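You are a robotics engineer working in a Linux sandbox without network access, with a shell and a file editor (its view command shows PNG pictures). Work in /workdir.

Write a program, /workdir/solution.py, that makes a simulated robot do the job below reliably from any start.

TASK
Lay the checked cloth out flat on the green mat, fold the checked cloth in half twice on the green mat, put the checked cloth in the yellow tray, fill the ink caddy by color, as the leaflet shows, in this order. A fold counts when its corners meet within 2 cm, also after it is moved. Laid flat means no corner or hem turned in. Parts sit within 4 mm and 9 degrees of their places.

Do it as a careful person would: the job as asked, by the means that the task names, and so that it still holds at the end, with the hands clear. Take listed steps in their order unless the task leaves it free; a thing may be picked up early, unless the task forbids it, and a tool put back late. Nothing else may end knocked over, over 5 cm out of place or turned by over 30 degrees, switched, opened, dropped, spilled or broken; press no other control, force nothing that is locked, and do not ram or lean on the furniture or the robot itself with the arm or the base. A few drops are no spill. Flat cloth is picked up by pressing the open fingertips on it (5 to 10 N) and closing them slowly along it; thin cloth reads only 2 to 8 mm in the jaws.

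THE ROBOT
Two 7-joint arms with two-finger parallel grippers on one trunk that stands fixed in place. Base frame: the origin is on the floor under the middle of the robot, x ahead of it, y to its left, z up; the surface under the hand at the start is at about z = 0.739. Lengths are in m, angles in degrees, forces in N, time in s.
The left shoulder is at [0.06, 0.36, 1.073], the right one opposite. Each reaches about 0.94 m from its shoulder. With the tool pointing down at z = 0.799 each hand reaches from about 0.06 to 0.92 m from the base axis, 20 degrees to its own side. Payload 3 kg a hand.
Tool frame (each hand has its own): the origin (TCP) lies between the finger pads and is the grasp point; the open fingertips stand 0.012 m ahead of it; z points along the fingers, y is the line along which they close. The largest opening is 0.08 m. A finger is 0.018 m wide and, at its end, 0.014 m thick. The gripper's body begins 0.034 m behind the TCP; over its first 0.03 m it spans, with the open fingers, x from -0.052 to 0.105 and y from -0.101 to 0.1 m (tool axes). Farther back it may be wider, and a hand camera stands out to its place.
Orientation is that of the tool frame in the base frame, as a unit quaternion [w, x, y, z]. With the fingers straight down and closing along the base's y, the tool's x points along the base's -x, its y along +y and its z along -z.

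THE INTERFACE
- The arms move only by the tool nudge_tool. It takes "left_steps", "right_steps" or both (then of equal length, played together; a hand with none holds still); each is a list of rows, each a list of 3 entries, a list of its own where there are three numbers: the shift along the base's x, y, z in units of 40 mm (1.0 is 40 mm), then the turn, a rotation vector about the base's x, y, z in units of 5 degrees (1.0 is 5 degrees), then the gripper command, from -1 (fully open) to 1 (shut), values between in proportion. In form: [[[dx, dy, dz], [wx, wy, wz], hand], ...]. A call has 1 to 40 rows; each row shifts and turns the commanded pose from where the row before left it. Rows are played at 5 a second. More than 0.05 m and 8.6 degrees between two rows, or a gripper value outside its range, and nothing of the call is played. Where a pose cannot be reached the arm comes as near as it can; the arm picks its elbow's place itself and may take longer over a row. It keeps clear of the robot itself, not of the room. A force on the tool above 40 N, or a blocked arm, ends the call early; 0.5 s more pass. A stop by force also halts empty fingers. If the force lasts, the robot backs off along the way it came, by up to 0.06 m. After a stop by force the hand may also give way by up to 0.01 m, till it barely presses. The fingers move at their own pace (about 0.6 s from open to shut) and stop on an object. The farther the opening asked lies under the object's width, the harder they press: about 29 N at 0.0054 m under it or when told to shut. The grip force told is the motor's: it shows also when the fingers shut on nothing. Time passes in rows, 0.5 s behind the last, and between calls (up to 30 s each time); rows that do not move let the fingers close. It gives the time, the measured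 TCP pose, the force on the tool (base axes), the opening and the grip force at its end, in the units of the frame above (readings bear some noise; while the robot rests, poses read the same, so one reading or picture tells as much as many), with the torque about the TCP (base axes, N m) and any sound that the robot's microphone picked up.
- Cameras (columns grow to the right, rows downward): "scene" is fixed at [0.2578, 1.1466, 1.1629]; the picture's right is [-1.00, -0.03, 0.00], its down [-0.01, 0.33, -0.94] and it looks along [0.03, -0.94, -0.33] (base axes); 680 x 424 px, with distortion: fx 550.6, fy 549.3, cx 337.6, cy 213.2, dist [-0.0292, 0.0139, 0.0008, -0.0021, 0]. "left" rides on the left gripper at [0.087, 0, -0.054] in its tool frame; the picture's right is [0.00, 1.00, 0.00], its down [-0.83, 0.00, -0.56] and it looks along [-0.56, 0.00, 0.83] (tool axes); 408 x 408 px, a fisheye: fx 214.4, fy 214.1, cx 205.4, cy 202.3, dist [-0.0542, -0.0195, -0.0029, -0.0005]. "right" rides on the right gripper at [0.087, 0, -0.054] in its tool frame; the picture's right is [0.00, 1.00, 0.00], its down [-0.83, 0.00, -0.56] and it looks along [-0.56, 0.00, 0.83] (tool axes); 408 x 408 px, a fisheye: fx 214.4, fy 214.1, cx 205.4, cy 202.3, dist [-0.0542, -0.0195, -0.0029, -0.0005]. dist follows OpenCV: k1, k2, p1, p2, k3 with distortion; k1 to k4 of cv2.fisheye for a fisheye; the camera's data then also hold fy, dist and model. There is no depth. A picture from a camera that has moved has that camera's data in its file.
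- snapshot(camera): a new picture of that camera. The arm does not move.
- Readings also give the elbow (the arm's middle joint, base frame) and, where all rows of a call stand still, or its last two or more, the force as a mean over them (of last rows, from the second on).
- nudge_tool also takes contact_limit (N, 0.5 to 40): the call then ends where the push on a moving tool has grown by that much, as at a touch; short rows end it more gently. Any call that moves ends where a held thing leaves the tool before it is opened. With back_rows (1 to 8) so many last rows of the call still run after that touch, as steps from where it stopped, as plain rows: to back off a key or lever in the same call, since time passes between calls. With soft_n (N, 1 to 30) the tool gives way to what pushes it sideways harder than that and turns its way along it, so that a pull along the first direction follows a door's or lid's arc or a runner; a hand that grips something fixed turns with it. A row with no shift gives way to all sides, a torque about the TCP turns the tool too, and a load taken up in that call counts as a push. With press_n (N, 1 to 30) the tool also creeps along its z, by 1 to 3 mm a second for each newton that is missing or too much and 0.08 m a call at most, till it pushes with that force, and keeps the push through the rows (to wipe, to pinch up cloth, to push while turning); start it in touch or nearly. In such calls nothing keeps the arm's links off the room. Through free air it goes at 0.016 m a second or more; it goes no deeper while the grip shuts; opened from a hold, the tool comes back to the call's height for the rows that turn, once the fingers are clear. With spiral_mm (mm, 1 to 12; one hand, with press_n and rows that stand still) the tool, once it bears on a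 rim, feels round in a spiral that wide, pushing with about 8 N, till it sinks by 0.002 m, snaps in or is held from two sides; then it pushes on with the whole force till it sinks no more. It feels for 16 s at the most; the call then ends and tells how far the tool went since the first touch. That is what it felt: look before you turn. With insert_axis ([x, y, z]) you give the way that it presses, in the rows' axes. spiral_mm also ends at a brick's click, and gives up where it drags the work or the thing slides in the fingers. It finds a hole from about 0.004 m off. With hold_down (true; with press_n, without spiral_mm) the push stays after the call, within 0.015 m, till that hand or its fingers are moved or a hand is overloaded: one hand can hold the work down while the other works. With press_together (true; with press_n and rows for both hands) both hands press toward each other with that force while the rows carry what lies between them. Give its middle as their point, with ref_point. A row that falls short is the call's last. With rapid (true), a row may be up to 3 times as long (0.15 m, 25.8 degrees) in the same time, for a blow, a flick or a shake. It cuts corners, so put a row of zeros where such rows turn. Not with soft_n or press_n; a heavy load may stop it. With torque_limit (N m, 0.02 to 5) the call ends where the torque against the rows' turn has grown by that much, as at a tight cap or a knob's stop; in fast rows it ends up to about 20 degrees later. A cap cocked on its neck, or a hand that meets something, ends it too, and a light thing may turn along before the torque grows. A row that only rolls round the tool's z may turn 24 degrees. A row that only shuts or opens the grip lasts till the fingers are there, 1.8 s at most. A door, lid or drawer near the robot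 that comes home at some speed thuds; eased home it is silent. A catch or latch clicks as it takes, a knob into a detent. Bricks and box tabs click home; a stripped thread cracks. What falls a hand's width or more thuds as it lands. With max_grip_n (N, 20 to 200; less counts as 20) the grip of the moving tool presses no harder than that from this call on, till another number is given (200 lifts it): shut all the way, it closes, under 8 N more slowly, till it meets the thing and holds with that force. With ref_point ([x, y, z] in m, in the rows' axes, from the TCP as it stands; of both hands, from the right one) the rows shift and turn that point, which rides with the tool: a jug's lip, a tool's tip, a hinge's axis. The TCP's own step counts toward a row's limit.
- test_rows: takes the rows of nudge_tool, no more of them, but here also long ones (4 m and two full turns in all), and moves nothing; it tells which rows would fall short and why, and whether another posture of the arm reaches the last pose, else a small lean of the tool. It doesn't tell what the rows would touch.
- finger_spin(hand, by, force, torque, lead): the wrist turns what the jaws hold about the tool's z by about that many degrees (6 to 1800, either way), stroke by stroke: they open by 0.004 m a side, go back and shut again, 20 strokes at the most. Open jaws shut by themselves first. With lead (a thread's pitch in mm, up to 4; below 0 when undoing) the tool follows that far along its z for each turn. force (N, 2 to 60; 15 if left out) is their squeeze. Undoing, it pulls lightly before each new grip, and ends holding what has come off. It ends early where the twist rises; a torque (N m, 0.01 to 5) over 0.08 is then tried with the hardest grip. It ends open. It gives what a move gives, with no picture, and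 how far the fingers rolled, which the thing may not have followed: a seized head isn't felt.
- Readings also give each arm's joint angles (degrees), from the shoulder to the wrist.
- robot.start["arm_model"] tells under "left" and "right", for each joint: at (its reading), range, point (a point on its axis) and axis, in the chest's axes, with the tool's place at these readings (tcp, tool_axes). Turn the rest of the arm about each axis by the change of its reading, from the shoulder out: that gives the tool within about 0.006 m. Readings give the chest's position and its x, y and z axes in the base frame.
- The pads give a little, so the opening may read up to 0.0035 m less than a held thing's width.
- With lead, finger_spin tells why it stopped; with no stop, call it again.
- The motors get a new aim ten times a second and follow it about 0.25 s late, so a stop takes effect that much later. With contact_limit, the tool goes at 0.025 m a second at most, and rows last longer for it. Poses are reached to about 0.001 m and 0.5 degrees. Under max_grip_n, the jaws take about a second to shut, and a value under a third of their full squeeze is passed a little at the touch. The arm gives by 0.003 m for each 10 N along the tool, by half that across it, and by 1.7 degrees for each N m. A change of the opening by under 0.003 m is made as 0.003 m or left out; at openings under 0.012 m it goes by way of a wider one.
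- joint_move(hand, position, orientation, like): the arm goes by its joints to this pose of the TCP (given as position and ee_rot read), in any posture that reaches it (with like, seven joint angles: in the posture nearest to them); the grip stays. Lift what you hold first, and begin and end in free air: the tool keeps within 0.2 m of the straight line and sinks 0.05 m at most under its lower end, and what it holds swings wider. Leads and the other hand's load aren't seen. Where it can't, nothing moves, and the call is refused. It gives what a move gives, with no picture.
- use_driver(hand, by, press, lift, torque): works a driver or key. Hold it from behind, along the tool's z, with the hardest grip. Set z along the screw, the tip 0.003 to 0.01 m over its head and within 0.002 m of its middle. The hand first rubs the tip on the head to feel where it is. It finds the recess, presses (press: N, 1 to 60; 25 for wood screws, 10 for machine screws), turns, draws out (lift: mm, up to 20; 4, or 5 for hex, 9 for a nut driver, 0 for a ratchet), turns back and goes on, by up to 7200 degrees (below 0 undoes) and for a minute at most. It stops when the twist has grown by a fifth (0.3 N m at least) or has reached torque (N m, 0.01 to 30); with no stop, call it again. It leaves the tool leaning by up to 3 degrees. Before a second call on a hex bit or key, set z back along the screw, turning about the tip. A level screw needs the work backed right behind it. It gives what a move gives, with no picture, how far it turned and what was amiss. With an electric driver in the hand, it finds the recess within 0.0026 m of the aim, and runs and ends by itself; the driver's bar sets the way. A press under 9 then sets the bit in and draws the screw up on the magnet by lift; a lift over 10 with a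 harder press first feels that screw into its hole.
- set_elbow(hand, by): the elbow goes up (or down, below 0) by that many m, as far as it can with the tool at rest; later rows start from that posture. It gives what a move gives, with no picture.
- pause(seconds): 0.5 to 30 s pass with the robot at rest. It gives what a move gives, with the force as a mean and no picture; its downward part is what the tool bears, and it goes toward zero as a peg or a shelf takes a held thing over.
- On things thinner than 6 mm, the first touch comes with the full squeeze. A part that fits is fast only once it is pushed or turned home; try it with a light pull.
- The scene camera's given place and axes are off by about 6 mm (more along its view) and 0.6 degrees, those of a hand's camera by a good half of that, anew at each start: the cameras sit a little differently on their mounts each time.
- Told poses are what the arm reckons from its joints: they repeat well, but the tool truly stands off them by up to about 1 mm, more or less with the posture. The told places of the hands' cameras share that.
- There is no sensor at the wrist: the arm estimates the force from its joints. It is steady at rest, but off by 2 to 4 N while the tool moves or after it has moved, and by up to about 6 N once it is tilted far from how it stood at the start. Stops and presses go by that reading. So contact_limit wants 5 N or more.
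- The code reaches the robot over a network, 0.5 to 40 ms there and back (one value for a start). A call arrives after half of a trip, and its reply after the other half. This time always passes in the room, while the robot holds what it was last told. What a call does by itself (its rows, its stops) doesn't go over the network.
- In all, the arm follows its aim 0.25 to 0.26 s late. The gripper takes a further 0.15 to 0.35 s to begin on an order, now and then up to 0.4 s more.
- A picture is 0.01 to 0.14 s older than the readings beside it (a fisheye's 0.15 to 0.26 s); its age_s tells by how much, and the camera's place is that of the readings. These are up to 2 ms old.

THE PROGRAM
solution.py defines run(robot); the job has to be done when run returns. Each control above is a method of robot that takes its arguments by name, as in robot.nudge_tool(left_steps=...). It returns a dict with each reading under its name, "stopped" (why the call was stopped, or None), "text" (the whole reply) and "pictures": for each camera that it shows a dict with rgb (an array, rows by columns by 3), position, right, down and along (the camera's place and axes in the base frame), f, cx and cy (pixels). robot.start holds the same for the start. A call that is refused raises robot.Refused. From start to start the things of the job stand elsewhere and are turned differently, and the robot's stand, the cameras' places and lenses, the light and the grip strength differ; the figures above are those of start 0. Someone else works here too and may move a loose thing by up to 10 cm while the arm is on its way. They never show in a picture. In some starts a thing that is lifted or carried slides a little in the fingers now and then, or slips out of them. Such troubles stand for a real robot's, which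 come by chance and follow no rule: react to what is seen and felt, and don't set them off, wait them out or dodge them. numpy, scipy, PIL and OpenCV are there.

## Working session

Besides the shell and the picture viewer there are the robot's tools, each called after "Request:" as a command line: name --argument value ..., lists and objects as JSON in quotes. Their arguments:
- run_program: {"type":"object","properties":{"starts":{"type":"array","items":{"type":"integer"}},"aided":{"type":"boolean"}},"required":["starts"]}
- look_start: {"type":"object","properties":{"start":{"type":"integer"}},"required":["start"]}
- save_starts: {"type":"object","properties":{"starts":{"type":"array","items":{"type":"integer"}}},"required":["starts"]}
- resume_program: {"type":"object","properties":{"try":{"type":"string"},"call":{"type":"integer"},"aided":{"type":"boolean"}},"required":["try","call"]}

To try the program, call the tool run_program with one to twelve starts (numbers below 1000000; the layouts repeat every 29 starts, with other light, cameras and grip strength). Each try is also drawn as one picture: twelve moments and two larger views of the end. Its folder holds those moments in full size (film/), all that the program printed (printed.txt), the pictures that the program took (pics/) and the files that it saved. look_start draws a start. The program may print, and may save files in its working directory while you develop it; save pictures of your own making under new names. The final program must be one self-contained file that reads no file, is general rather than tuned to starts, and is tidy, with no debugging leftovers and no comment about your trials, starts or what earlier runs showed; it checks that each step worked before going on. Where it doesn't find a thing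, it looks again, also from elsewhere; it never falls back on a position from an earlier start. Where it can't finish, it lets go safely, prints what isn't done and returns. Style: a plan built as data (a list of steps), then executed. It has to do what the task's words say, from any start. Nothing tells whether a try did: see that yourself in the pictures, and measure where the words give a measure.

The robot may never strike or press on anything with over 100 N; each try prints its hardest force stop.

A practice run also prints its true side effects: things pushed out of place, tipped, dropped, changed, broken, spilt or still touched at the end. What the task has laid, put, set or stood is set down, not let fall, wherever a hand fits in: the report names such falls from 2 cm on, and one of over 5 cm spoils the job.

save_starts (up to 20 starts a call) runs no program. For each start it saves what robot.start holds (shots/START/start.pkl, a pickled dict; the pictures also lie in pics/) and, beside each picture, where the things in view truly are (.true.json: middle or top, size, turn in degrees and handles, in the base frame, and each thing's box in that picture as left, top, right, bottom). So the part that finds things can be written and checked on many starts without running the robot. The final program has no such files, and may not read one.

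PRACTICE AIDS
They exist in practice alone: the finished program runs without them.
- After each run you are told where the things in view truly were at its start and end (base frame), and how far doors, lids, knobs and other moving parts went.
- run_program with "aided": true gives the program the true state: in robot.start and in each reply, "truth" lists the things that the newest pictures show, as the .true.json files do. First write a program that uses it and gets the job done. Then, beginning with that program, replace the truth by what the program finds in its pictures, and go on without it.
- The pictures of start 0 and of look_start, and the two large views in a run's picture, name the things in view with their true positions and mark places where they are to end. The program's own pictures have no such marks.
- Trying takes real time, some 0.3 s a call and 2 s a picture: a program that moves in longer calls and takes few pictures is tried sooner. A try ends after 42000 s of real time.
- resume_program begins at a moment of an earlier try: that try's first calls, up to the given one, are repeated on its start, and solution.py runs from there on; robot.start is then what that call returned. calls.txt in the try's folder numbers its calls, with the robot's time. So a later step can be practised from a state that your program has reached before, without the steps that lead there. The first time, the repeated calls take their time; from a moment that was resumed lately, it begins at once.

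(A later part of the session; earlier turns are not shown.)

```bash
cd /workdir && cat src/50_sight.py src/60_cloth.py
```

```text
# ---------------------------------------------------------------- seeing the cloth and the tray

CLOTH_SIDE = 0.302
CLOTH_THICKNESS = 0.0011
CHECK_PERIOD = CLOTH_SIDE / 12
TRAY_SIDE = 0.195
TRAY_RIM = 0.028
TRAY_FLOOR = 0.004
LAUNDRY_HEIGHT = 0.038


def table_view(table, pictures, z, cell):
    """The mat and the table to its left in the plan view, in true colours: grid, colours and what is in view."""
    mat = table.mat
    grid = Grid(Rect(mat.world([0.125, 0.22]), np.array([0.65, 0.96]), mat.yaw), cell)
    rgb, seen = plan_view(pictures, grid, z)
    return grid, without_cast(rgb, seen & (mat.inset(grid.xy) < -0.01)), seen


def tray_in(table, picture):
    """The tray's rim, fitted to those of its edges that nothing covers; None where too little of it shows."""
    grid, rgb, seen = table_view(table, [picture], table.z + TRAY_RIM, 0.002)
    patches = grid.patches(grid.opened(grid.closed(seen & (yellowness(rgb) > 0.1), 0.004), 0.004), 0.3 * TRAY_SIDE ** 2)
    if not patches:
        return None
    outline = grid.outline(patches[0])
    covered = grid.grown(~seen, 0.006) | grid.grown(grid.opened(redness(rgb) > 0.2, 0.002), 0.022)
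    edges = outline[grid.read(covered, outline) < 0.5]
    box = Rect.around(outline)

    def placed(v):
        return Rect(box.centre + v[:2] / 1000, np.full(2, TRAY_SIDE), box.yaw + v[2])

    def misses(v):
        return 1000 * np.r_[placed(v).inset(edges), np.minimum(placed(v).inset(outline), 0)]

    tray = placed(least_squares(misses, np.zeros(3), loss="soft_l1").x)
    return tray if np.sum(np.abs(tray.inset(edges)) < 0.005) * grid.cell > 1.5 * TRAY_SIDE else None


class Sight:
    """The cloth as the pictures show it in the plan view."""

    def __init__(self, table, pictures, height=0.002):
        grid, rgb, seen = table_view(table, pictures, table.mat_z + height, 0.0015)
        self.grid, self.seen, self.pictures = grid, seen, pictures
        yellow = grid.opened(seen & (yellowness(rgb) > 0.1), 0.006)
        self.laundry = grid.opened(seen & (blueness(rgb) > 0.1) & (table.mat.inset(grid.xy) < -0.005), 0.004)
        self.red = red = np.where(seen, redness(rgb), 0.0)
        checks = grid.opened(red > 0.2, 0.002)
        checked = grid.closed((red > 0.07) & grid.grown(checks, 0.012), 0.014)
        inset = table.mat.inset(grid.xy)
        mask = seen & (greenness(rgb) < 0.1) & (checked | (inset > 0.005)) & ~yellow & ~self.laundry
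        patches = grid.patches(grid.opened(mask, 0.003) & grid.grown(checks, 0.03), 0.003)
        if not patches:
            raise Trouble("the cloth is not to be seen")
        self.mask = ndimage.binary_fill_holes(patches[0])
        self.area = grid.area(self.mask)
        self.middle = grid.xy[self.mask].mean(0)
        self.outline = grid.outline(self.mask)
        self.edges = self.outline[grid.read(grid.grown(seen, -0.005), self.outline) > 0.5]
        self.rect = Rect.along(self.outline).seen_along(table.mat.yaw)

    def extent(self, frame, aside):
        """Where the cloth begins and ends along the frame's first axis, that far aside of it."""
        local = frame.local(self.outline)
        band = local[np.abs(local[:, 1] - aside) < 0.012, 0]
        if not (np.any(band < 0) and np.any(band > 0)):
            raise Trouble("the cloth does not lie as it should")
        return np.median(band[band < 0]), np.median(band[band > 0])

    def halfway(self, frame, aside):
        """The place along the frame's first axis that has as many checks before it as behind it."""
        begin, end = self.extent(frame, aside)
        band = Grid(Rect(frame.world([(begin + end) / 2, aside]), np.array([end - begin - 0.004, CHECK_PERIOD]),
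                         frame.yaw), 0.001)
        stripes = self.grid.read(self.red, band.xy).mean(1)
        along = frame.local(band.xy[:, 0])[:, 0]
        wave = (stripes - ndimage.gaussian_filter1d(stripes, 20)) * np.exp(-2j * np.pi * along / CHECK_PERIOD)
        phase = np.unwrap(np.angle(ndimage.gaussian_filter1d(wave, 14, mode="constant")))
        count = along / CHECK_PERIOD + phase / (2 * np.pi)
        stripe_edge = np.round(count[0] + count[-1] - 0.5) / 2 + 0.25
        return np.interp(stripe_edge, count, along)

    def corners(self):
        """The outline's outermost points towards the corners of its rectangle."""
        outward = np.sign(self.rect.local(self.rect.corners()))
        return self.outline[(self.rect.local(self.outline) @ outward.T).argmax(0)]

    def corner_gaps(self):
        """How far the cloth stays from each corner of its rectangle."""
        return cKDTree(self.outline).query(self.rect.corners())[0]

    def follow(self, frame, outline):
        """Where a frame has gone, judged by a part of the outline that was seen with it before."""
        local, edges = frame.local(outline), cKDTree(self.edges)

        def moved(v):
            return Rect(frame.centre + v[:2] / 1000, frame.size, frame.yaw + v[2] / 2)

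        def misses(v):
            return np.r_[edges.query(moved(v).world(local))[0] * 1000, 0.1 * v]

        v = np.zeros(3)
        for scale in (6.0, 1.5):
            v = least_squares(misses, v, loss="cauchy", f_scale=scale).x
        return moved(v)


# ---------------------------------------------------------------- handling the cloth

@dataclass
class Bite:
    """How the fingers take cloth at an edge."""
    width: float
    outside: float
    roll: float
    least: float


PLEAT = Bite(width=0.044, outside=-0.004, roll=0.0, least=0.001)
TWO_LAYERS = Bite(width=0.052, outside=0.005, roll=1.5, least=0.0026)
SPINE = Bite(width=0.066, outside=0.005, roll=2.5, least=0.004)


class Fingers:
    """What the fingers do to cloth: pinch, pat, slide and let go."""
    HOVER = 0.028

    def __init__(self, table):
        self.table, self.arms = table, table.arms

    def at_edge(self, edge, inward, r, bite):
        """The pose for a bite at a point of an edge, rolled so that the outer finger comes down to the mat."""
        pose = on_tips(edge + inward * (bite.width / 2 - bite.outside), self.table.mat_z, r)
        return pose.turned(turn(np.cross(at(inward, 0), UP), bite.roll), pose.tip)

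    def hover(self, poses, opening, clearance=0.09):
        self.table.travel({hand: pose.raised(self.HOVER) for hand, pose in poses.items()}, opening, clearance)

    def land(self, poses):
        for hand in poses:
            self.arms.swing_elbow_out(hand)
        self.arms.move({hand: pose.raised(0.009) for hand, pose in poses.items()}, 0.05)
        for hand, pose in poses.items():
            if not self.arms.touch_down(hand, pose.raised(-0.012)):
                raise Trouble("the fingers met no surface")

    def pinch(self, poses, width, inward=(0.0, 0.0)):
        """Presses the open fingers on the cloth and closes them along it. Given inward, the inner one stays put."""
        self.land(poses)
        for _ in range(4):
            openings = np.linspace(width, 0.0, int(width / 0.0039) + 2).repeat(2)
            tracks = {hand: [(Pose(self.arms.pose(hand).p + at(inward, 0) * (width - opening) / 2, pose.r), opening)
                             for opening in openings] for hand, pose in poses.items()}
            if not self.arms.play(tracks, press_n=8):
                break
            width = max(self.arms.opening(hand) for hand in poses)
        self.arms.move({hand: self.arms.pose(hand).raised(0.01) for hand in poses}, 0.05, opening=0.0)

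    def holding(self, hands, least=PLEAT.least):
        return all(self.arms.opening(hand) >= least for hand in hands)

    def carry(self, paths):
        """Takes the held cloth along a list of poses for each hand."""
        while self.arms.play({hand: [(pose, 0.0) for pose in path] for hand, path in paths.items()}):
            hand, path = next(iter(paths.items()))
            reached = int(np.argmin([self.arms.pose(hand).gap(pose)[0] for pose in path]))
            if not self.holding(paths) or reached == len(path) - 1:
                break
            paths = {hand: path[reached + 1:] for hand, path in paths.items()}
        if not self.holding(paths):
            raise Trouble("the cloth slipped from the fingers")

    def draw(self, goals, speed=0.1):
        self.arms.move(goals, speed, within=0.008)
        if not self.holding(goals):
            raise Trouble("the cloth slipped from the fingers")

    def unpleat(self, hands, ahead):
        """Lets go with the fingers pressed down, so that the front one draws the pleat out ahead."""
        poses = {hand: self.arms.pose(hand) for hand in hands}
        self.land({hand: on_tips(pose.tip, self.table.mat_z, pose.r) for hand, pose in poses.items()})
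        self.arms.play({hand: [(self.arms.pose(hand).shifted(at(ahead, 0) * 0.55 * opening), opening)
                               for opening in np.arange(0.012, 0.06, 0.005)] for hand in hands}, press_n=3)
        self.arms.lift(hands, self.HOVER)

    def let_go(self, hands, ahead):
        """Opens the fingers a little, towards the side that the held fold is to fall on."""
        self.arms.play({hand: [(self.arms.pose(hand).shifted(at(ahead, 0) * (opening / 2 - 0.004)), opening)
                               for opening in (0.012, 0.018, 0.024, 0.03)] for hand in hands})
        self.arms.lift(hands, 0.05)

    def pat(self, spots, yaw, layers, opening=0.02, floor=None):
        """Presses the cloth flat at each of the spots."""
        floor = self.table.mat_z if floor is None else floor
        hand, rs = self.table.stance(spots, [yaw])
        self.table.make_room(hand, min(spots, key=lambda xy: SIDE[hand] * xy[1]))
        poses = [on_tips(xy, floor + layers * CLOTH_THICKNESS - 0.001, r) for xy, r in zip(spots, rs)]
        self.hover({hand: poses[0]}, opening)
        track = []
        for last, pose in zip(poses[:1] + poses, poses):
            shares = np.linspace(0, 1, int(np.ceil(last.gap(pose)[0] / 0.04)) + 1)[1:]
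            track += [last.towards(pose, share).raised(self.HOVER) for share in shares]
            track += [pose.raised(height) for height in (0.024, 0.014, 0.005, 0.0, 0.0, 0.0, 0.016, self.HOVER)]
        self.arms.play({hand: [(pose, opening) for pose in track]})

    def slide(self, ways, opening):
        """Presses the fingertips on the cloth at the first of their poses, and slides it along through the others."""
        starts = {hand: way[0] for hand, way in ways.items()}
        self.hover(starts, opening)
        self.land(starts)
        for leg in range(1, max(map(len, ways.values()))):
            distance, angle = np.max([way[leg - 1].gap(way[leg]) for way in ways.values()], 0)
            shares = np.r_[0, np.linspace(0, 1, int(max(distance / 0.012, angle / 3, 3)) + 1)]
            sunk = {hand: self.arms.pose(hand).p[2] - way[leg - 1].p[2] for hand, way in ways.items()}
            if self.arms.play({hand: [(way[leg - 1].towards(way[leg], share).raised(sunk[hand]), opening) for share in shares]
                               for hand, way in ways.items()}, press_n=5):
                break
        self.arms.lift(ways, self.HOVER)


class Cloth:
    """The steps of the job that concern the cloth."""
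    HOME = np.array([0.0, 0.03])

    def __init__(self, table):
        self.table, self.arms, self.fingers = table, table.arms, Fingers(table)

    def look(self, spots, height=0.22, thickness=0.002, hand=None):
        hand = hand or self.table.nearer_hand(np.mean(spots, 0))
        return Sight(self.table, [self.table.look_at(hand, xy, height, self.table.mat.yaw) for xy in spots], thickness)

    def look_at_mat(self):
        return self.look(self.table.mat.world(self.HOME + [[-0.05, 0.0], [0.06, 0.0]]), 0.27)

    def is_flat(self, sight):
        return sight.rect.size.min() > CLOTH_SIDE - 0.012 and sight.corner_gaps().max() < 0.013

    def hold_laundry(self, sight):
        """Holds down the laundry that the cloth's hind edge lies on, if there is any; tells whether there is."""
        table, grid = self.table, sight.grid
        beside = grid.grown(sight.laundry, -0.008) & grid.grown(sight.mask, 0.05) & ~grid.grown(sight.mask, 0.02)
        if grid.area(sight.laundry & grid.grown(sight.mask, 0.008)) < 0.0002 or not beside.any():
            return False
        spot = grid.xy[beside].mean(0)
        spot += (sight.pictures[0].eye[:2] - spot) * LAUNDRY_HEIGHT / (sight.pictures[0].eye[2] - table.z)
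        _, (r,) = table.stance([spot], [table.mat.yaw - 90], ["left"])
        table.travel({"left": on_tips(spot, table.z + LAUNDRY_HEIGHT + 0.03, r)}, 0.04)
        self.arms.touch_down("left", on_tips(spot, table.z + 0.012, r), 8.0)
        return True

    def lift_over_step(self, sight):
        """Lifts the spread cloth's leading edge from the table over the mat's edge, where sliding fingers would catch."""
        table, mat, fingers = self.table, self.table.mat, self.fingers
        corner, tray = sight.corners()[3], tray_in(table, sight.pictures[0])
        spots = corner + np.array(list(product((-0.038, -0.06, -0.08), (0.012, 0.018, 0.024, 0.03)))) @ sight.rect.axes
        usable = (mat.inset(spots) < -0.014) & (tray.inset(spots) < -0.04 if tray else True)
        spot = spots[usable.argmax()]
        goal = spot - mat.axes[1] * (0.03 - mat.inset(spot))
        held = self.hold_laundry(sight)
        hand, (r, _) = table.stance([spot, goal], [sight.rect.yaw + 90], ["right"] if held else HANDS)
        if not held:
            table.make_room(hand, spot)
        fingers.hover({hand: on_tips(spot, table.z, r)}, PLEAT.width)
        fingers.pinch({hand: on_tips(spot, table.z, r)}, PLEAT.width)
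        for xy in (spot, goal):
            fingers.draw({hand: on_tips(xy, table.mat_z + 0.018, r)}, 0.03)
        fingers.unpleat([hand], sight.rect.axes[0])
        if held:
            self.arms.lift(["left"], 0.1)

    def draw_onto_mat(self, sight):
        """Slides the spread cloth by its leading corner past the tray and onto the mat, as far as one hand reaches."""
        table, mat = self.table, self.table.mat
        inward = np.array([-0.016, 0.007])
        start = mat.local(sight.corners()[3] + inward @ sight.rect.axes)
        goal = self.HOME + inward + np.array([0.5, -0.5]) * CLOTH_SIDE - [0.06, 0.0]
        bend = np.array([min(start[0], goal[0] - 0.05), min(start[1], goal[1] + 0.03)])
        spots = mat.world([*np.linspace(start, bend, 4), goal])
        for count in range(len(spots), 1, -1):
            hand, rs = table.stance(spots[:count], [mat.yaw + 90])
            if all(r.apply(UP)[2] < -0.98 for r in rs):
                break
        table.make_room(hand, min(spots[:count], key=lambda xy: SIDE[hand] * xy[1]))
        self.fingers.slide({hand: [on_tips(xy, table.mat_z, r) for xy, r in zip(spots, rs)]}, 0.012)
        return count == len(spots)

    def square_up(self, sight):
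        """Draws the spread cloth to its place on the mat by its two far corners."""
        table, mat = self.table, self.table.mat
        starts, goals = {}, {}
        for hand, corner in zip(HANDS, sight.corners()[[0, 3]]):
            inward = np.array([-0.025, -0.03 * SIDE[hand]])
            start = corner + inward @ sight.rect.axes
            goal = mat.world(self.HOME + inward + np.array([1, SIDE[hand]]) * CLOTH_SIDE / 2)
            _, (r, _) = table.stance([goal, start], [mat.yaw - SIDE[hand] * yaw for yaw in (35, 60, 90)], [hand])
            starts[hand], goals[hand] = on_tips(start, table.mat_z, r), on_tips(goal, table.mat_z, r)
        table.travel({hand: pose.shifted([0, 0.05 * SIDE[hand], 0.12]) for hand, pose in starts.items()})
        self.fingers.slide({hand: [starts[hand], goals[hand]] for hand in HANDS}, 0.012)

    def lay_flat(self):
        mat = self.table.mat
        sight = self.look([mat.world([-0.02, 0.34])], 0.3)
        if mat.inset(sight.corners()[3]) < 0.012:
            self.lift_over_step(sight)
            sight = self.look([mat.world([-0.02, 0.28])], 0.3)
        if not self.draw_onto_mat(sight):
            self.draw_onto_mat(self.look([mat.world([-0.02, 0.15])], 0.3))
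        self.square_up(self.look_at_mat())

    def fold(self, sight, piece, grips, bite, hem):
        """Carries the piece's hind edge onto its front edge. Grips give each hand's offset, yaw and lean."""
        table, fingers = self.table, self.fingers
        ahead = piece.axes[0]
        starts, ends, upright = {}, {}, {}
        for hand, (aside, yaw, lean) in grips.items():
            hind, front = sight.extent(piece, aside)
            upright[hand] = table.leaning(hand, piece.world([[hind, aside], [front - hem, aside]]), yaw, lean)
            starts[hand] = fingers.at_edge(piece.world([hind, aside]), ahead, upright[hand], bite)
            ends[hand] = [front - hem, aside]
        fingers.hover(starts, bite.width)
        fingers.pinch(starts, bite.width, ahead)
        if not fingers.holding(grips, bite.least):
            raise Trouble("the fingers did not catch the edge")
        starts = {hand: self.arms.pose(hand) for hand in grips}

        def arcs(frame, shares):
            paths = {}
            for hand in grips:
                end = on_tips(frame.world(ends[hand]), table.mat_z + 0.01, turn(UP, frame.yaw - piece.yaw) * upright[hand])
                paths[hand] = [starts[hand].towards(end, (1 - np.cos(angle)) / 2).raised(0.09 * np.sin(angle))
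                               for angle in np.pi * shares]
            return paths

        fingers.carry(arcs(piece, np.arange(1, 14) / 24))
        lying = sight.outline[piece.local(sight.outline)[:, 0] > 0.06]
        moved = Sight(table, [self.arms.picture(hand) for hand in grips]).follow(piece, lying)
        fingers.carry(arcs(moved, np.arange(14, 25) / 24))
        self.unroll_hem(grips, moved.axes[0], hem)
        return moved

    def unroll_hem(self, hands, ahead, hem):
        """Opens the fingers forwards and strokes the turned-back hem over with the hind one."""
        ahead = at(ahead, 0)
        tracks = {}
        for hand in hands:
            pose = self.arms.pose(hand)
            end = pose.turned(turn(np.cross(ahead, UP), 12), pose.tip).shifted(ahead * (hem + 0.002))
            tracks[hand] = [(pose.shifted(ahead * shift), opening) for shift, opening in ((0, 0.02), (0.004, 0.028))]
            tracks[hand] += [(pose.towards(end, share), 0.036) for share in np.r_[0.12, 0.12, np.linspace(0.12, 1, 9)]]
        self.arms.play(tracks)
        self.arms.lift(hands, 0.05)

    def fold_once(self):
        """Lifts the cloth by its middle line, so that the halves hang together, and lays it down trailing."""
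        table, fingers, mat = self.table, self.fingers, self.table.mat
        piece = self.look_at_mat().rect
        lane = Rect(mat.world(self.HOME + [np.clip(0.565 - mat.centre[0], -0.015, 0.065), 0.0]), MAT_SIZE, mat.yaw)
        aside = {hand: 0.086 * SIDE[hand] for hand in HANDS}
        upright = {hand: table.leaning(hand, lane.world([[x, aside[hand]] for x in (-0.1, 0.1)]),
                                       lane.yaw - 90 * SIDE[hand], 10.0) for hand in HANDS}

        def pose(hand, frame, along, height):
            return on_tips(frame.world([along, aside[hand]]), table.mat_z + height,
                           turn(UP, frame.yaw - lane.yaw) * upright[hand])

        table.travel({hand: pose(hand, piece, 0, 0.13).shifted([0, 0.06 * SIDE[hand], 0]) for hand in HANDS}, PLEAT.width)
        grips = {hand: pose(hand, piece, Sight(table, [self.arms.picture(hand)]).halfway(piece, aside[hand]), 0)
                 for hand in HANDS}
        fingers.hover(grips, PLEAT.width)
        fingers.pinch(grips, PLEAT.width)
        fingers.draw({hand: pose(hand, piece, 0.02, 0.08) for hand in HANDS})
        fingers.draw({hand: pose(hand, lane, 0.11, 0.16) for hand in HANDS})
        fingers.carry({hand: [pose(hand, lane, along, np.interp(along, [-0.08, 0.04, 0.12], [0.008, 0.115, 0.138]))
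                              for along in np.linspace(0.1, -0.1, 23)] for hand in HANDS})
        fingers.let_go(HANDS, -lane.axes[0])
        fingers.pat(lane.world([[-0.108, y] for y in np.linspace(0.12, -0.12, 4)]), lane.yaw, 2)

    def fold_again(self):
        mat = self.table.mat
        sight = self.look(mat.world(self.HOME + [[0.0, -0.12], [0.0, 0.12]]), 0.22, 0.004)
        piece = sight.rect.seen_along(mat.yaw - 90)
        hand = self.table.nearer_hand(piece.centre)
        self.table.make_room(hand, piece.world([0.1 * SIDE[hand], 0]))
        piece = self.fold(sight, piece, {hand: (ASIDE, piece.yaw + 90, 0.0)}, TWO_LAYERS, hem=HEM)
        spots = [[0.03, y] for y in (0.055, 0.0, -0.055)] + [[0.105, -0.055], [0.105, 0.0], [0.105, 0.055], [0.12, 0.06]]
        self.fingers.pat(piece.world(spots), piece.yaw + 90, 4)

    def find_tray(self, hand):
        table = self.table
        spot = table.mat.world([0.15, 0.34])
        for height in (0.3, 0.22):
            tray = tray_in(table, table.look_at(hand, spot, height, table.mat.yaw))
            spot = tray.centre
        return tray

    def stow(self):
        table, fingers, mat = self.table, self.fingers, self.table.mat
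        hand = table.nearer_hand(mat.world([0.1, 0.17]))
        tray = self.find_tray(hand).seen_along(mat.yaw + 90)
        sight = self.look([mat.world(self.HOME + [-0.02, -0.03])], 0.22, 0.006, hand)
        packet = sight.rect.seen_along(mat.yaw + 90)
        aside = -0.015
        hind, spine = sight.extent(packet, aside)
        floor, end = table.z + TRAY_FLOOR, spine - hind - SPINE.width + SPINE.outside - 0.062
        r = table.leaning(hand, [packet.centre, tray.world([end + 0.02, aside])], tray.yaw - 90)
        pose = fingers.at_edge(packet.world([spine, aside]), -packet.axes[0], turn(UP, packet.yaw - tray.yaw) * r, SPINE)
        fingers.hover({hand: pose}, SPINE.width)
        fingers.pinch({hand: pose}, SPINE.width, -packet.axes[0])
        fingers.draw({hand: self.arms.pose(hand).shifted(at(packet.axes[0] * -0.02, 0.07))})
        for along, height in ((-0.15, 0.11), (-0.05, 0.11), (end - 0.035, 0.06), (end - 0.012, 0.035), (end, 0.012)):
            fingers.draw({hand: on_tips(tray.world([along, aside]), floor + height, r)}, 0.08)
        fingers.let_go([hand], tray.axes[0])
        fingers.pat(tray.world([[0.03, aside], [0.045, 0.05], [0.045, -0.05], [-0.045, -0.055]]), tray.yaw - 90, 4, floor=floor)
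        self.look([tray.centre], 0.17, 0.008, hand)
```

```bash
cd /workdir && cat src/80_caddy.py
```

```text
# ---------------------------------------------------------------- filling the caddy

def hand_clearance(pose, opening, points, floor):
    """How far the fingers and the gripper's body stay from the points, and the body from the floor."""
    x, y, z = pose.r.inv().apply(points - pose.p).T
    low, high = BODY_CORNERS.min(0), BODY_CORNERS.max(0)
    thickness = np.clip(FINGER_THICKNESS + 0.33 * (FINGERTIP - z), FINGER_THICKNESS, 0.027)
    fingers = np.maximum.reduce([np.abs(x) - 0.0105, np.abs(y) - opening / 2 - thickness, z - FINGERTIP + 0.008])
    body = np.maximum.reduce([low[0] - x, x - high[0], np.abs(y) - high[1], z - high[2]])
    return min(fingers.min(), body.min(), pose.p[2] + pose.r.apply(BODY_CORNERS)[:, 2].min() - floor)


class Caddy:
    """Knows where the caddy and its parts are."""
    EXPECTED = ((0.1, -0.33), (0.02, -0.22), (0.02, -0.45), (0.1, 0.0), (-0.1, -0.33), (0.1, -0.55))
    SEARCH_ROUNDS = (((-0.07, 0.0), (-0.19, 0.075), (-0.19, -0.075)),
                     ((-0.2, -0.2), (-0.05, -0.17), (0.06, -0.08), (0.06, 0.08), (-0.05, 0.17), (-0.2, 0.2)),
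                     ((-0.2, 0.33), (-0.03, 0.31), (-0.25, 0.0), (-0.03, -0.31), (-0.2, -0.33)))

    def __init__(self, table):
        self.table, self.arms = table, table.arms
        self.parts = [Part(kind, colour) for kind in KINDS for colour in range(len(COLOURS))]
        self.seated = []
        self.hand = self.rect = self.palette = None

    @property
    def top(self):
        return self.table.z + CADDY_HEIGHT

    def loose(self):
        return [part for part in self.parts if part not in self.seated]

    def others(self, part=None):
        return [other for other in self.parts if other is not part and other.pose]

    def seat_of(self, part):
        return Pose(at(self.rect.world(part.pocket), self.top - POCKET_DEPTH + part.kind.height / 2), turn(UP, self.rect.yaw))

    def floor_at(self, xy):
        if self.rect.inset(xy) > 0:
            return self.top
        return self.table.mat_z if self.table.mat.inset(xy) > 0 else self.table.z

    def obstacles(self, part):
        """Points on the other parts, on the caddy and on a slope behind it, where the leaflet stands."""
        slope = Grid(Rect(np.array([0.2, 0.2]), np.array([0.2, 0.7]), 0.0), 0.015).xy.reshape(-1, 2)
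        return np.concatenate([at(Grid(self.rect, 0.006).xy.reshape(-1, 2), self.top),
                               at(self.rect.world(slope), self.table.z + LEAFLET_SLOPE * (slope[:, 0] - 0.1)),
                               *(other.surface() for other in self.others(part))])

    def view(self):
        return View(self.arms.picture(self.hand), self.palette)

    def look_at(self, local, height=0.2):
        return View(self.table.look_at(self.hand, self.rect.world(local), height, self.table.mat.yaw), self.palette)

    def follow(self, view):
        """Corrects the caddy's place by a view; tells whether the caddy is still about where it was."""
        rect, share = view.expect(WOOD, self.others()).fit_caddy(self.rect, self.top)
        if share < 0.3:
            return False
        self.rect = rect
        for part in self.seated:
            part.pose = self.seat_of(part)
        return True

    def find(self):
        table = self.table
        spots = ([self.rect.centre] if self.rect else []) + list(table.mat.world(self.EXPECTED))
        for spot in spots:
            hand = self.hand or table.nearer_hand(spot)
            picture = table.look_at(hand, spot, 0.22, table.mat.yaw)
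            found = rough_caddy(table, picture)
            if found:
                self.hand, self.rect = hand, found[0]
                self.palette = found[1] if self.palette is None else self.palette
                if self.follow(View(picture, self.palette)):
                    return
        raise Trouble("the caddy is not to be seen")

    def fit_camera(self):
        """Turns the hand over the caddy, and corrects the camera's mount so that all its views agree."""
        arms, hand = self.arms, self.hand
        pictures, corners = [], []
        for swing, ahead, height in ((-55, 0.0, 0.1), (0, 0.09, 0.15), (0, 0.02, 0.1), (55, 0.0, 0.1), (120, 0.0, 0.11)):
            yaw = self.rect.yaw - swing * SIDE[hand]
            pose = Pose(at(self.rect.centre + ahead * heading(yaw), self.table.z + height), facing(yaw))
            view = View(self.table.look_from(hand, pose), self.palette).expect(WOOD)
            z, rect, share = max(((z, *view.fit_caddy(self.rect, z)) for z in self.top + np.arange(-3, 4) * 0.0015),
                                 key=lambda fit: fit[2])
            if share > 0.3:
                pictures.append(view.picture)
                corners.append(view.picture.pixels(at(rect.world(self.rect.local(self.rect.corners()) * 0.6), z)))

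        def misses(v):
            rect = Rect(self.rect.centre + v[:2] / 100, CADDY_SIZE * 0.6, self.rect.yaw + 3 * v[2])
            for picture in pictures:
                picture.remount(v[3:] * MOUNT_SPREAD)
            return np.r_[np.ravel([picture.pixels(at(rect.corners(), self.top)) for picture in pictures]) - np.ravel(corners), 0.8 * v]

        if len(pictures) >= 4:
            arms.mount[hand] = least_squares(misses, np.zeros(9), loss="soft_l1").x[3:] * MOUNT_SPREAD

    def candidates(self, views, colour):
        """The spots where a part of this colour may be."""
        spots = []
        for xy in np.concatenate([view.blots(colour, self.table.z + 0.025) for view in views]):
            if self.table.mat.local(xy)[0] < 0.22 and all(np.linalg.norm(xy - spot) > 0.015 for spot in spots):
                spots.append(xy)
        return spots

    def identify(self, views, fallen, least_outline):
        """Gives each part whose place is unknown the pose that the views bear out best, if any."""
        for view in views:
            view.expect_bare(self.table, self.rect, self.others())
        offers = []
        for part in (part for part in self.parts if part.pose is None):
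            turns = part.kind.standing() + (part.kind.fallen() if fallen else [])
            for xy in self.candidates(views, part.colour):
                near = sorted(views, key=lambda view: np.linalg.norm(view.picture.eye[:2] - xy))[:3]
                floors = {self.floor_at(xy + shift) for shift in 0.012 * heading(np.arange(0, 360, 90)).T}
                for floor in floors:
                    match = best_match(near, part, turns, xy, floor, 0.025 if fallen else 0.018, COARSE)
                    if match.paint > 0.1 and match.outline > 0.3:
                        offers.append((part, refined(near, part, match, floor, COARSE)))
        for part, match in sorted(offers, key=lambda offer: -offer[1].paint - offer[1].outline):
            taken = any(np.linalg.norm((other.pose.p - match.pose.p)[:2]) < 0.021 for other in self.others())
            if part.pose is None and not taken and match.paint > 0.15 and match.outline > least_outline:
                part.pose = match.pose

    def find_parts(self):
        """Finds all parts that are not in their pockets: where they were last, then farther and farther about the caddy."""
        last_seen = []
        for part in self.loose():
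            if part.pose and all(np.linalg.norm(self.rect.local(part.pose.p) - spot) > 0.07 for spot in last_seen):
                last_seen += list(self.rect.local(part.pose.p) + [[0.02, 0.045], [0.02, -0.045]])
            part.pose = None
        views = []
        for spots in filter(len, (last_seen, *self.SEARCH_ROUNDS)):
            views += [self.look_at(local) for local in spots]
            for fallen, least_outline in ((False, 0.48), (True, 0.55)):
                self.identify(views, fallen, least_outline)
                if all(part.pose for part in self.parts):
                    return
        self.identify(views, fallen=True, least_outline=0.38)

    def confirm_loose(self, part):
        """Corrects the part's place by a close look; tells whether it is still there."""
        views = [self.view().expect_bare(self.table, self.rect, self.others(part))]
        floor = part.pose.p[2] - part.kind.rest_height(part.pose.r)
        match = best_match(views, part, [part.pose.r], part.pose.p[:2], floor, 0.005, COARSE)
        match = refined(views, part, match, floor, FINE)
        if match.score < 0.42:
            return False
        part.pose = match.pose
        return True

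    def confirm_seated(self, part, views):
        seat = self.seat_of(part)
        for view in views:
            view.expect_bare(self.table, self.rect, self.others(part))
        match = best_match(views, part, [seat.r], seat.p[:2], self.top - POCKET_DEPTH, 0.0045, FINE)
        return match.outline + 0.15 * match.paint > (0.55 if part.kind.square else 0.3)

    def note_seated(self, part):
        """Counts the part as seated; tells whether a look from where the hand is bears that out."""
        self.seated.append(part)
        part.pose = self.seat_of(part)
        view = self.view()
        return self.follow(view) and self.confirm_seated(part, [view])

    def inspect(self):
        """Finds the caddy anew, and goes on counting as seated only the parts that are seen in their pockets."""
        self.find()
        if self.seated:
            views = [self.look_at((-0.07, aside), 0.18) for aside in (0.035, -0.035)]
            self.seated = [part for part in self.seated if self.confirm_seated(part, views)]

    def take_stock(self):
        self.inspect()
        if self.loose():
            self.find_parts()


@dataclass
class Transfer:
    """A way to move a part: the pose to take it in, and the hand's orientation as it is put down."""
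    part: Part
    pick: Pose
    r: Rotation
    strain: float
    spot: np.ndarray = None


class Filler:
    """The step of the job that puts the parts into the caddy."""
    LEANS = (0, 7, -7, 14, -14, 21, -22, -30, -40, -50)
    HOVER = 0.1
    SLACK = 0.014

    def __init__(self, table):
        self.table, self.arms, self.caddy = table, table.arms, Caddy(table)

    @property
    def hand(self):
        return self.caddy.hand

    def over(self, pose):
        return pose.raised(max(self.table.z + self.HOVER - pose.p[2], 0.055))

    def grip_width(self, part):
        return part.kind.width if part.kind.square else part.kind.width_at(part.kind.grip)

    def strain(self, pose, opening, obstacles):
        """How awkward a pose is for the hand; infinite where it cannot be had."""
        clearance = hand_clearance(pose, opening, obstacles, self.table.z)
        if clearance < 0.0015 or self.arms.reserve(self.hand, pose, self.over(pose)) < 0.008:
            return np.inf
        return (max(1 - clearance / 0.012, 0) * 2 + np.hypot(*pose.r.apply(UP)[:2]) * 3
                + (wrap(pose.yaw - self.caddy.rect.yaw) / 150) ** 2)

    def picks(self, part):
        """The poses that the part can be taken in, each with its strain."""
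        kind, obstacles = part.kind, self.caddy.obstacles(part)
        floor = part.pose.p[2] - kind.rest_height(part.pose.r)
        if kind.square:
            yaws = [angle_of(axis) + flip for axis in part.pose.r.as_matrix().T[:2] if abs(axis[2]) < 0.2 for flip in (90, 270)]
        else:
            yaws = self.caddy.rect.yaw + np.arange(0, 360, 15) if part.upright else angle_of(part.axis) + np.array([0, 180])
        poses = []
        for r in (facing(yaw, lean) for yaw, lean in product(yaws, self.LEANS)):
            if kind.square and part.upright:
                poses.append(on_tips(part.pose.p, part.pose.p[2] + kind.grip - FINGERTIP, r))
            else:
                spot = part.pose.p + part.axis * (0.0 if kind.square else kind.grip)
                poses.append(Pose(at(spot, max(spot[2], on_tips(spot, floor + 0.002, r).p[2])), r))
        for higher in (0.0, 0.004, 0.008):
            options = [(pose.raised(higher), self.strain(pose.raised(higher), self.grip_width(part) + self.SLACK, obstacles))
                       for pose in poses]
            if any(strain < np.inf for _, strain in options) or kind.square:
                break
        return [(pose, strain) for pose, strain in options if strain < np.inf]

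    def holding_pose(self, part, pick, r, xy, floor):
        """The hand's pose, turned to r, when the part taken at pick rests on the floor at xy."""
        swing = r * pick.r.inv()
        return Pose(at(xy, floor + part.kind.rest_height(swing * part.pose.r)) + swing.apply(pick.p - part.pose.p), r)

    def into_pocket(self, part):
        """The easiest transfer of the part straight into its pocket, or None."""
        caddy, obstacles, options = self.caddy, self.caddy.obstacles(part), []
        for pick, strain in self.picks(part) if part.upright else ():
            for swing in (0, 90, -90, 180) if part.kind.square else (0, 20, -20, 45, -45):
                r = turn(UP, caddy.rect.yaw + swing - pick.yaw) * pick.r
                place = self.holding_pose(part, pick, r, caddy.rect.world(part.pocket), caddy.top - POCKET_DEPTH)
                options.append(Transfer(part, pick, r, strain + self.strain(place, self.grip_width(part) + 0.006, obstacles)))
        return min((option for option in options if option.strain < np.inf), key=lambda option: option.strain, default=None)

    def free_spot(self, part):
        """A spot of the mat with room about it, near the part and at an easy distance for the arm."""
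        mat = self.table.mat
        spots = Grid(Rect(mat.centre, mat.size - [0.17, 0.1], mat.yaw), 0.02).xy.reshape(-1, 2)
        room = np.minimum(cKDTree(self.caddy.obstacles(part)[:, :2]).query(spots)[0], 0.14)
        return spots[np.argmin(np.abs(np.linalg.norm(spots - self.arms.shoulder[self.hand][:2], axis=1) - 0.52)
                               + 0.3 * np.linalg.norm(spots - part.pose.p[:2], axis=1) - 3 * room)]

    def onto_mat(self, part):
        """The easiest transfer of the part to the mat, or None. A fallen part is raised there, or laid ready for that."""
        obstacles, spot, options = self.caddy.obstacles(part), self.free_spot(part), []
        bearing = self.arms.bearing(self.hand, spot)
        picks = sorted(self.picks(part), key=lambda option: option[1])
        for pick, strain in picks[:1] if part.upright else picks:
            for swing, lean in product((0, 60, -60, 120, 180), [None] if part.upright else range(-56, 31, 4)):
                yaw = bearing - swing * SIDE[self.hand]
                r = turn(UP, yaw - pick.yaw) * pick.r if lean is None else facing(yaw, lean)
                axis = (r * pick.r.inv()).apply(part.axis)
                tilt = np.degrees(np.arccos(np.clip(axis[2], -1, 1)))
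                amiss = tilt if tilt < max(part.tilt - 65, 20) else 200 + abs(tilt - 90) + 60 * axis[:2] @ heading(bearing)
                place = self.holding_pose(part, pick, r, spot, self.table.mat_z)
                options.append(Transfer(part, pick, r, strain + amiss / 2 + self.strain(place, 0.05, obstacles), spot))
        return min((option for option in options if option.strain < np.inf), key=lambda option: option.strain, default=None)

    def next_transfer(self):
        """The next move: fallen parts are stood up, then the kinds go in in the leaflet's order, past what is in the way."""
        loose = self.caddy.loose()
        known = [part for part in loose if part.pose]
        due = [part for part in known if part.kind is loose[0].kind]
        if not due:
            raise Trouble(f"the {loose[0].name} is not to be seen")
        distance = {part: np.linalg.norm(part.pose.p - due[0].pose.p) for part in known}
        in_the_way = sorted((part for part in known if 0 < distance[part] < 0.13), key=distance.get)
        for way, parts in ((self.onto_mat, [part for part in known if not part.upright]), (self.into_pocket, due),
                           (self.onto_mat, due), *((self.onto_mat, [part]) for part in in_the_way)):
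            options = [option for option in map(way, parts) if option]
            if options:
                return min(options, key=lambda option: option.strain)
        raise Trouble(f"the fingers find no way to the {due[0].name}")

    def check_hold(self, part):
        if abs(self.arms.opening(self.hand) - self.grip_width(part)) > 0.0065:
            raise Trouble(f"the {part.name} is not in the fingers")

    def take(self, transfer):
        """Takes the part after a close look, and makes the transfer's pick the pose that it was taken in."""
        arms, hand, part = self.arms, self.hand, transfer.part
        self.table.make_room(hand, part.pose.p)
        self.table.travel({hand: self.over(transfer.pick)}, self.grip_width(part) + self.SLACK, self.HOVER)
        seen = part.pose
        if not self.caddy.confirm_loose(part):
            raise Trouble(f"the {part.name} is no longer where it was")
        swing = turn(UP, (part.pose.r * seen.r.inv()).as_rotvec(degrees=True)[2])
        pick = transfer.pick.turned(swing, seen.p).shifted(at(part.pose.p - seen.p, 0))
        arms.move({hand: self.over(pick).raised(-0.01)}, 0.05, within=0.0015)
        if arms.touch_down(hand, pick, 7.0, 0.025):
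            raise Trouble(f"the fingers met something beside the {part.name}")
        arms.set_opening([hand], 0.0)
        transfer.pick = arms.pose(hand)
        closing = transfer.pick.r.apply([0, 1, 0])
        part.pose = part.pose.shifted(closing * (closing @ (transfer.pick.p - part.pose.p)))
        self.check_hold(part)

    def carry(self, transfer, goal):
        """Takes the held part to the hand's goal, just high enough over what stands on the way."""
        arms, hand, part = self.arms, self.hand, transfer.part
        start, obstacles = arms.pose(hand), self.caddy.obstacles(part)
        beside = cKDTree(np.linspace(start.p[:2], goal.p[:2], 40)).query(obstacles[:, :2])[0]
        hanging = transfer.pick.p[2] - part.pose.p[2] + (part.kind.height / 2 if part.upright else part.kind.radius)
        z = max(obstacles[beside < 0.032, 2].max(initial=self.table.mat_z) + hanging + 0.015,
                obstacles[beside < 0.05, 2].max(initial=self.table.mat_z) + FINGERTIP + 0.012, start.p[2], goal.p[2])
        self.table.make_room(hand, goal.p)
        self.table.travel({hand: goal}, clearance=z - self.table.z, speed=0.15)
        self.check_hold(part)

    def let_go(self, wider):
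        arms, hand = self.arms, self.hand
        arms.set_opening([hand], arms.opening(hand) + wider)
        arms.move({hand: self.over(arms.pose(hand))}, 0.1)

    def set_down(self, transfer):
        """Sets the held part on the mat, where it settles on its foot if it is upright enough."""
        spot = self.free_spot(transfer.part) if transfer.spot is None else transfer.spot
        place = self.holding_pose(transfer.part, transfer.pick, transfer.r, spot, self.table.mat_z)
        self.carry(transfer, place.raised(0.025))
        self.arms.touch_down(self.hand, place.raised(-0.003), 5.0)
        transfer.part.pose = transfer.part.pose.shifted(at(spot - transfer.part.pose.p[:2], 0))
        self.let_go(0.02)

    def insert(self, transfer):
        """Lowers the held part into its pocket, feeling for it if need be; tells whether it went in."""
        arms, hand, caddy, part = self.arms, self.hand, self.caddy, transfer.part
        yaw = caddy.rect.yaw

        def place():
            r = turn(UP, caddy.rect.yaw - yaw) * transfer.r
            return self.holding_pose(part, transfer.pick, r, caddy.rect.world(part.pocket), caddy.top - POCKET_DEPTH)

        def sunk():
            return arms.pose(hand).p[2] < place().p[2] + 0.0025

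        self.carry(transfer, place().raised(POCKET_DEPTH + 0.035))
        if not caddy.follow(caddy.view()):
            caddy.find()
            self.carry(transfer, place().raised(POCKET_DEPTH + 0.035))
        arms.move({hand: place().raised(POCKET_DEPTH + 0.015)}, 0.05, within=0.001)
        arms.touch_down(hand, place().raised(-0.001), 6.0)
        if not sunk():
            arms.play({hand: [(arms.pose(hand), 0.0)] * 3}, press_n=8, spiral_mm=6, insert_axis=[0, 0, -1])
        self.check_hold(part)
        return sunk()

    def move(self, transfer):
        """Does a transfer; tells whether the part went into its pocket."""
        self.take(transfer)
        if transfer.spot is not None or not self.insert(transfer):
            self.set_down(transfer)
            return False
        self.let_go(0.007)
        return True

    def fill(self):
        caddy = self.caddy
        if caddy.rect is None:
            caddy.find()
            caddy.fit_camera()
        caddy.take_stock()
        for _ in range(2 * len(caddy.parts)):
            if not caddy.loose():
                return
            transfer = self.next_transfer()
            if not (self.move(transfer) and caddy.note_seated(transfer.part)):
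                caddy.take_stock()

    def is_filled(self):
        self.caddy.inspect()
        return not self.caddy.loose()
```

```bash
cd /workdir && cat exp/dev.py && echo ------- && cat exp/e23.py && echo ------ && cat exp/e31.py && echo ----- && cat tools/build.sh tools/lg.sh tools/ed.py
```

```text
# ---- development hooks
import pickle, os, time, sys, traceback
_T0 = time.time(); _N = [0]; TRUTH = {}
np.set_printoptions(precision=4, suppress=True, linewidth=200)
def log(*a):
    with open('log.txt', 'a') as f: print(*a, file=f)
_picture = Arms.picture
def _pic(self, hand):
    o = self.robot.snapshot(camera=hand)
    for t in o.get('truth') or []: TRUTH.setdefault(t['name'], {}).update(t)
    p = Picture(o["pictures"][hand], self.pose(hand), self.opening(hand), self.mount[hand])
    names = [f.name for f in traceback.extract_stack()[:-1] if f.filename == __file__ or 'solution' in f.filename]
    names = [n for n in names if n not in ('run', 'look_at', 'look_from', '<listcomp>', '<lambda>', '_w')]
    _N[0] += 1; p.number = _N[0]
    pickle.dump(dict(o, tool=(p.tool.p, p.tool.r.as_quat()), opening=p.opening, mount=self.mount[hand], clock=self.state['clock'], table=getattr(self, 'tab', None) and self.tab.mat and (self.tab.mat.centre, self.tab.mat.size, self.tab.mat.yaw, self.tab.mat_z)),
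                open('snap%03d_%s_%s.pkl' % (_N[0], hand[0], '.'.join(names[-2:])), 'wb'))
    return p
Arms.picture = _pic
_play = Arms.play
def _pl(self, tracks, **k):
    s = _play(self, tracks, **k)
    extra = [l for l in self.state['text'].split('\n') if not l.startswith(('stops so far', 'left_', 'right_', 'chest', 'clock', 'left joints', 'right joints'))]
    with open('moves.txt', 'a') as f:
        print('%.1f' % self.state['clock'], '%.0f' % (time.time() - _T0), '.'.join(x.name for x in traceback.extract_stack()[-5:-1]), k, *[(h, len(t), t[-1][0].p, self.pose(h).p, '%.1f' % self.pose(h).gap(t[-1][0])[1], self.opening(h), self.state[h + '_gripper_force'], self.state[h + '_contact_force'], self.state[h + '_joint angles']) for h, t in tracks.items()], extra, file=f)
    if extra and 'as much as was asked' not in extra[0] and not ('press_n' in k and 'left the tool' in extra[0]): log('   !! %.1f' % self.state['clock'], '.'.join(x.name for x in traceback.extract_stack()[-4:-1]), ' | '.join(extra)[:110])
    return s
Arms.play = _pl
_tinit = Table.__init__
def _ti(self, arms): _tinit(self, arms); arms.tab = self
Table.__init__ = _ti
_survey = Table.survey
def _sv(self):
    key = '/workdir/exp/cal_%s.pkl' % os.getcwd().split('start')[-1]
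    if self.arms.robot.start.get('clock', 1) > 0:
        c, s, y, self.mat_z, self.arms.mount = pickle.load(open(key, 'rb')); self.mat = Rect(c, s, y)
        self.arms.asked_opening = {h: self.arms.opening(h) if self.arms.state[h + '_gripper_force'] < 2 else 0 for h in HANDS}
        return
    _survey(self)
    pickle.dump((self.mat.centre, self.mat.size, self.mat.yaw, self.mat_z, self.arms.mount), open(key, 'wb'))
    log('survey', self.mat, '%.4f' % self.mat_z, self.arms.mount, TRUTH.get('green mat'))
Table.survey = _sv
def true_cloth():
    return np.array(TRUTH['checked cloth']['own_corners']) if 'checked cloth' in TRUTH else None
def mm(v): return str((np.asarray(v) * 1000).round().astype(int).tolist()).replace(' ', '')
def variant():
    k = int(open('/workdir/exp/k').read()); open('/workdir/exp/k', 'w').write(str(k + 1)); return k
def scene(a, tag='', focus=None, zoom=70, quietly=False):
    o = a.robot.snapshot(camera='scene')
    for t in o.get('truth') or []: TRUTH.setdefault(t['name'], {}).update(t)
    _N[0] += 1
    c = TRUTH.get('checked cloth')
    if focus is None and c: focus = np.array(c['centre']) + [0, 0, 0.02]
    pickle.dump(dict(o, focus=focus, zoom=zoom), open('snap%03d_s_%s.pkl' % (_N[0], tag), 'wb'))
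    if c and tag and not quietly: log('  #%d %s' % (_N[0], tag), (true_cloth() * 1000).round().astype(int).tolist(), 'top', c['top_z'], 'open', c['lies_open'])
    return true_cloth()
def quiet(f):
    def _w(robot):
        try: f(robot)
        except Exception as e:
            open('crash.txt', 'w').write(traceback.format_exc()); print('CRASH', repr(e), [(x.name, x.lineno) for x in traceback.extract_tb(e.__traceback__)[-4:]])
    return _w
def fold_report():
    c = true_cloth() * 1000
    m, t = TRUTH['green mat'], TRUTH.get('yellow tray')
    ref = t if t and np.linalg.norm(c.mean(0)[:2] / 1000 - (t.get('centre') or t['top'])[:2]) < 0.14 else m
    c = np.c_[Rect(np.zeros(2), 0, wrap(ref['yaw'], 90)).local(c), c[:, 2]]
    D = np.linalg.norm(c[:, None] - c, axis=-1); P = np.linalg.norm((c[:, None] - c)[..., :2], axis=-1)
    if D.max() < 90: return 'ALL4 %.0f ' % D.max() + mm((c[[2, 3, 0]] - c[1]) / 1000)
    for pairs in (((0, 1), (3, 2)), ((0, 3), (1, 2))):
        if max(D[p] for p in pairs) < 90: return 'HALF ' + mm([(c[i] - c[j]) / 1000 for i, j in pairs])
    return 'sides ' + str([int(D[i, i - 1]) for i in range(4)])
def watch(cls, name, pic=True):
    f = getattr(cls, name)
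    def _w(self, *a, **k):
        try: return f(self, *a, **k)
        finally:
            ar = self.arms
            aided = 'truth' in ar.robot.start
            if aided: scene(ar, name, quietly=True)
            log('%.0f' % ar.state['clock'], 'c%d' % _CALLS[0], '#%d' % _N[0], name, *[round(ar.opening(h) * 1000, 1) for h in HANDS if 0 < ar.opening(h) < 0.012], *([fold_report(), 'top %.0f' % (1000 * (TRUTH['checked cloth']['top_z'] - ar.tab.mat_z)), TRUTH['checked cloth']['lies_open']] if aided else []))
    setattr(cls, name, _w)
_CALLS = [0]
_ainit = Arms.__init__
class _Counted:
    def __init__(s, r): s._r = r
    def __getattr__(s, n):
        v = getattr(s._r, n)
        if n in ('start', 'Refused'): return v
        _CALLS[0] += 1; return v
def _ai(self, robot): _ainit(self, _Counted(robot))
Arms.__init__ = _ai
_sinit = Sight.__init__
def _si(self, table, pictures, *a, **k):
    _sinit(self, table, pictures, *a, **k); r = self.rect
    log('   sight', [p.number for p in pictures], 'at', mm(table.mat.local(r.centre)), 'size', mm(r.size), 'yaw %.1f' % (r.yaw - table.mat.yaw), 'area %.2f' % (self.area / CLOTH_SIDE ** 2), 'gaps', mm(self.corner_gaps()))
Sight.__init__ = _si
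_follow = Sight.follow
def _fo(self, frame, outline):
    m = _follow(self, frame, outline); log('   follow', mm(frame.local(m.world([0.15, 0])) - [0.15, 0]), '%.1f' % (m.yaw - frame.yaw)); return m
Sight.follow = _fo
for _n in ('pinch', 'unpleat', 'pat', 'slide', 'let_go'): watch(Fingers, _n)
for _n in ('unroll_hem',): watch(Cloth, _n)
START = int(os.getcwd().split('start')[-1])
-------
ASIDE=0.02
TWO_LAYERS.width,HEM=(0.036,0.042) if START in (0,7,12) else (0.066,0.072)
def run(robot):
    a=Arms(robot);t=Table(a);t.survey();c=Cloth(t)
    c.lay_flat();c.fold_once();c.fold_again();c.stow()
------
def run(robot):
    a=Arms(robot);t=Table(a);t.survey();f=Filler(t)
    for k in range(2):
        try:
            f.fill()
            if f.is_filled(): log('FILLED %.0f'%a.state['clock']);break
        except Trouble as e:
            log('TROUBLE',e)
            if a.asked_opening[f.hand]==0: f.let_go(0.02)
-----
#!/bin/bash
# build.sh [extra files appended]
cd /workdir; cat src/*.py "$@" > solution.py; cat src/*.py > tools/sol.py
if [ $# -gt 0 ]; then echo 'run = quiet(run)' >> solution.py; fi
python3 -m py_compile solution.py
#!/bin/bash
cd /workdir; for d in runs/$1*; do echo == $d; grep -v ^survey $d/log.txt | grep -E "${2:-.}" | cut -c1-170; done
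def sub(f,a,b):
    f='/workdir/src/'+[x for x in __import__('os').listdir('/workdir/src') if x.startswith(f)][0] if len(f)==2 else f
    s=open(f).read(); assert s.count(a)==1,(f,a,s.count(a)); open(f,'w').write(s.replace(a,b))
def fn(f,name,new):
    """replace a def (method or function) by new text"""
    import re
    f='/workdir/src/'+[x for x in __import__('os').listdir('/workdir/src') if x.startswith(f)][0] if len(f)==2 else f
    s=open(f).read(); ms=list(re.finditer(r'^( *)def %s\(.*\n(?:(?:\1 +.*)?\n)*'%name,s,re.M)); assert len(ms)==1,(name,len(ms)); m=ms[0]
    tail=m.group(0)[len(m.group(0).rstrip('\n')):]
    open(f,'w').write(s[:m.start()]+(new.strip('\n')+tail if new.strip() else '')+s[m.end():])
```

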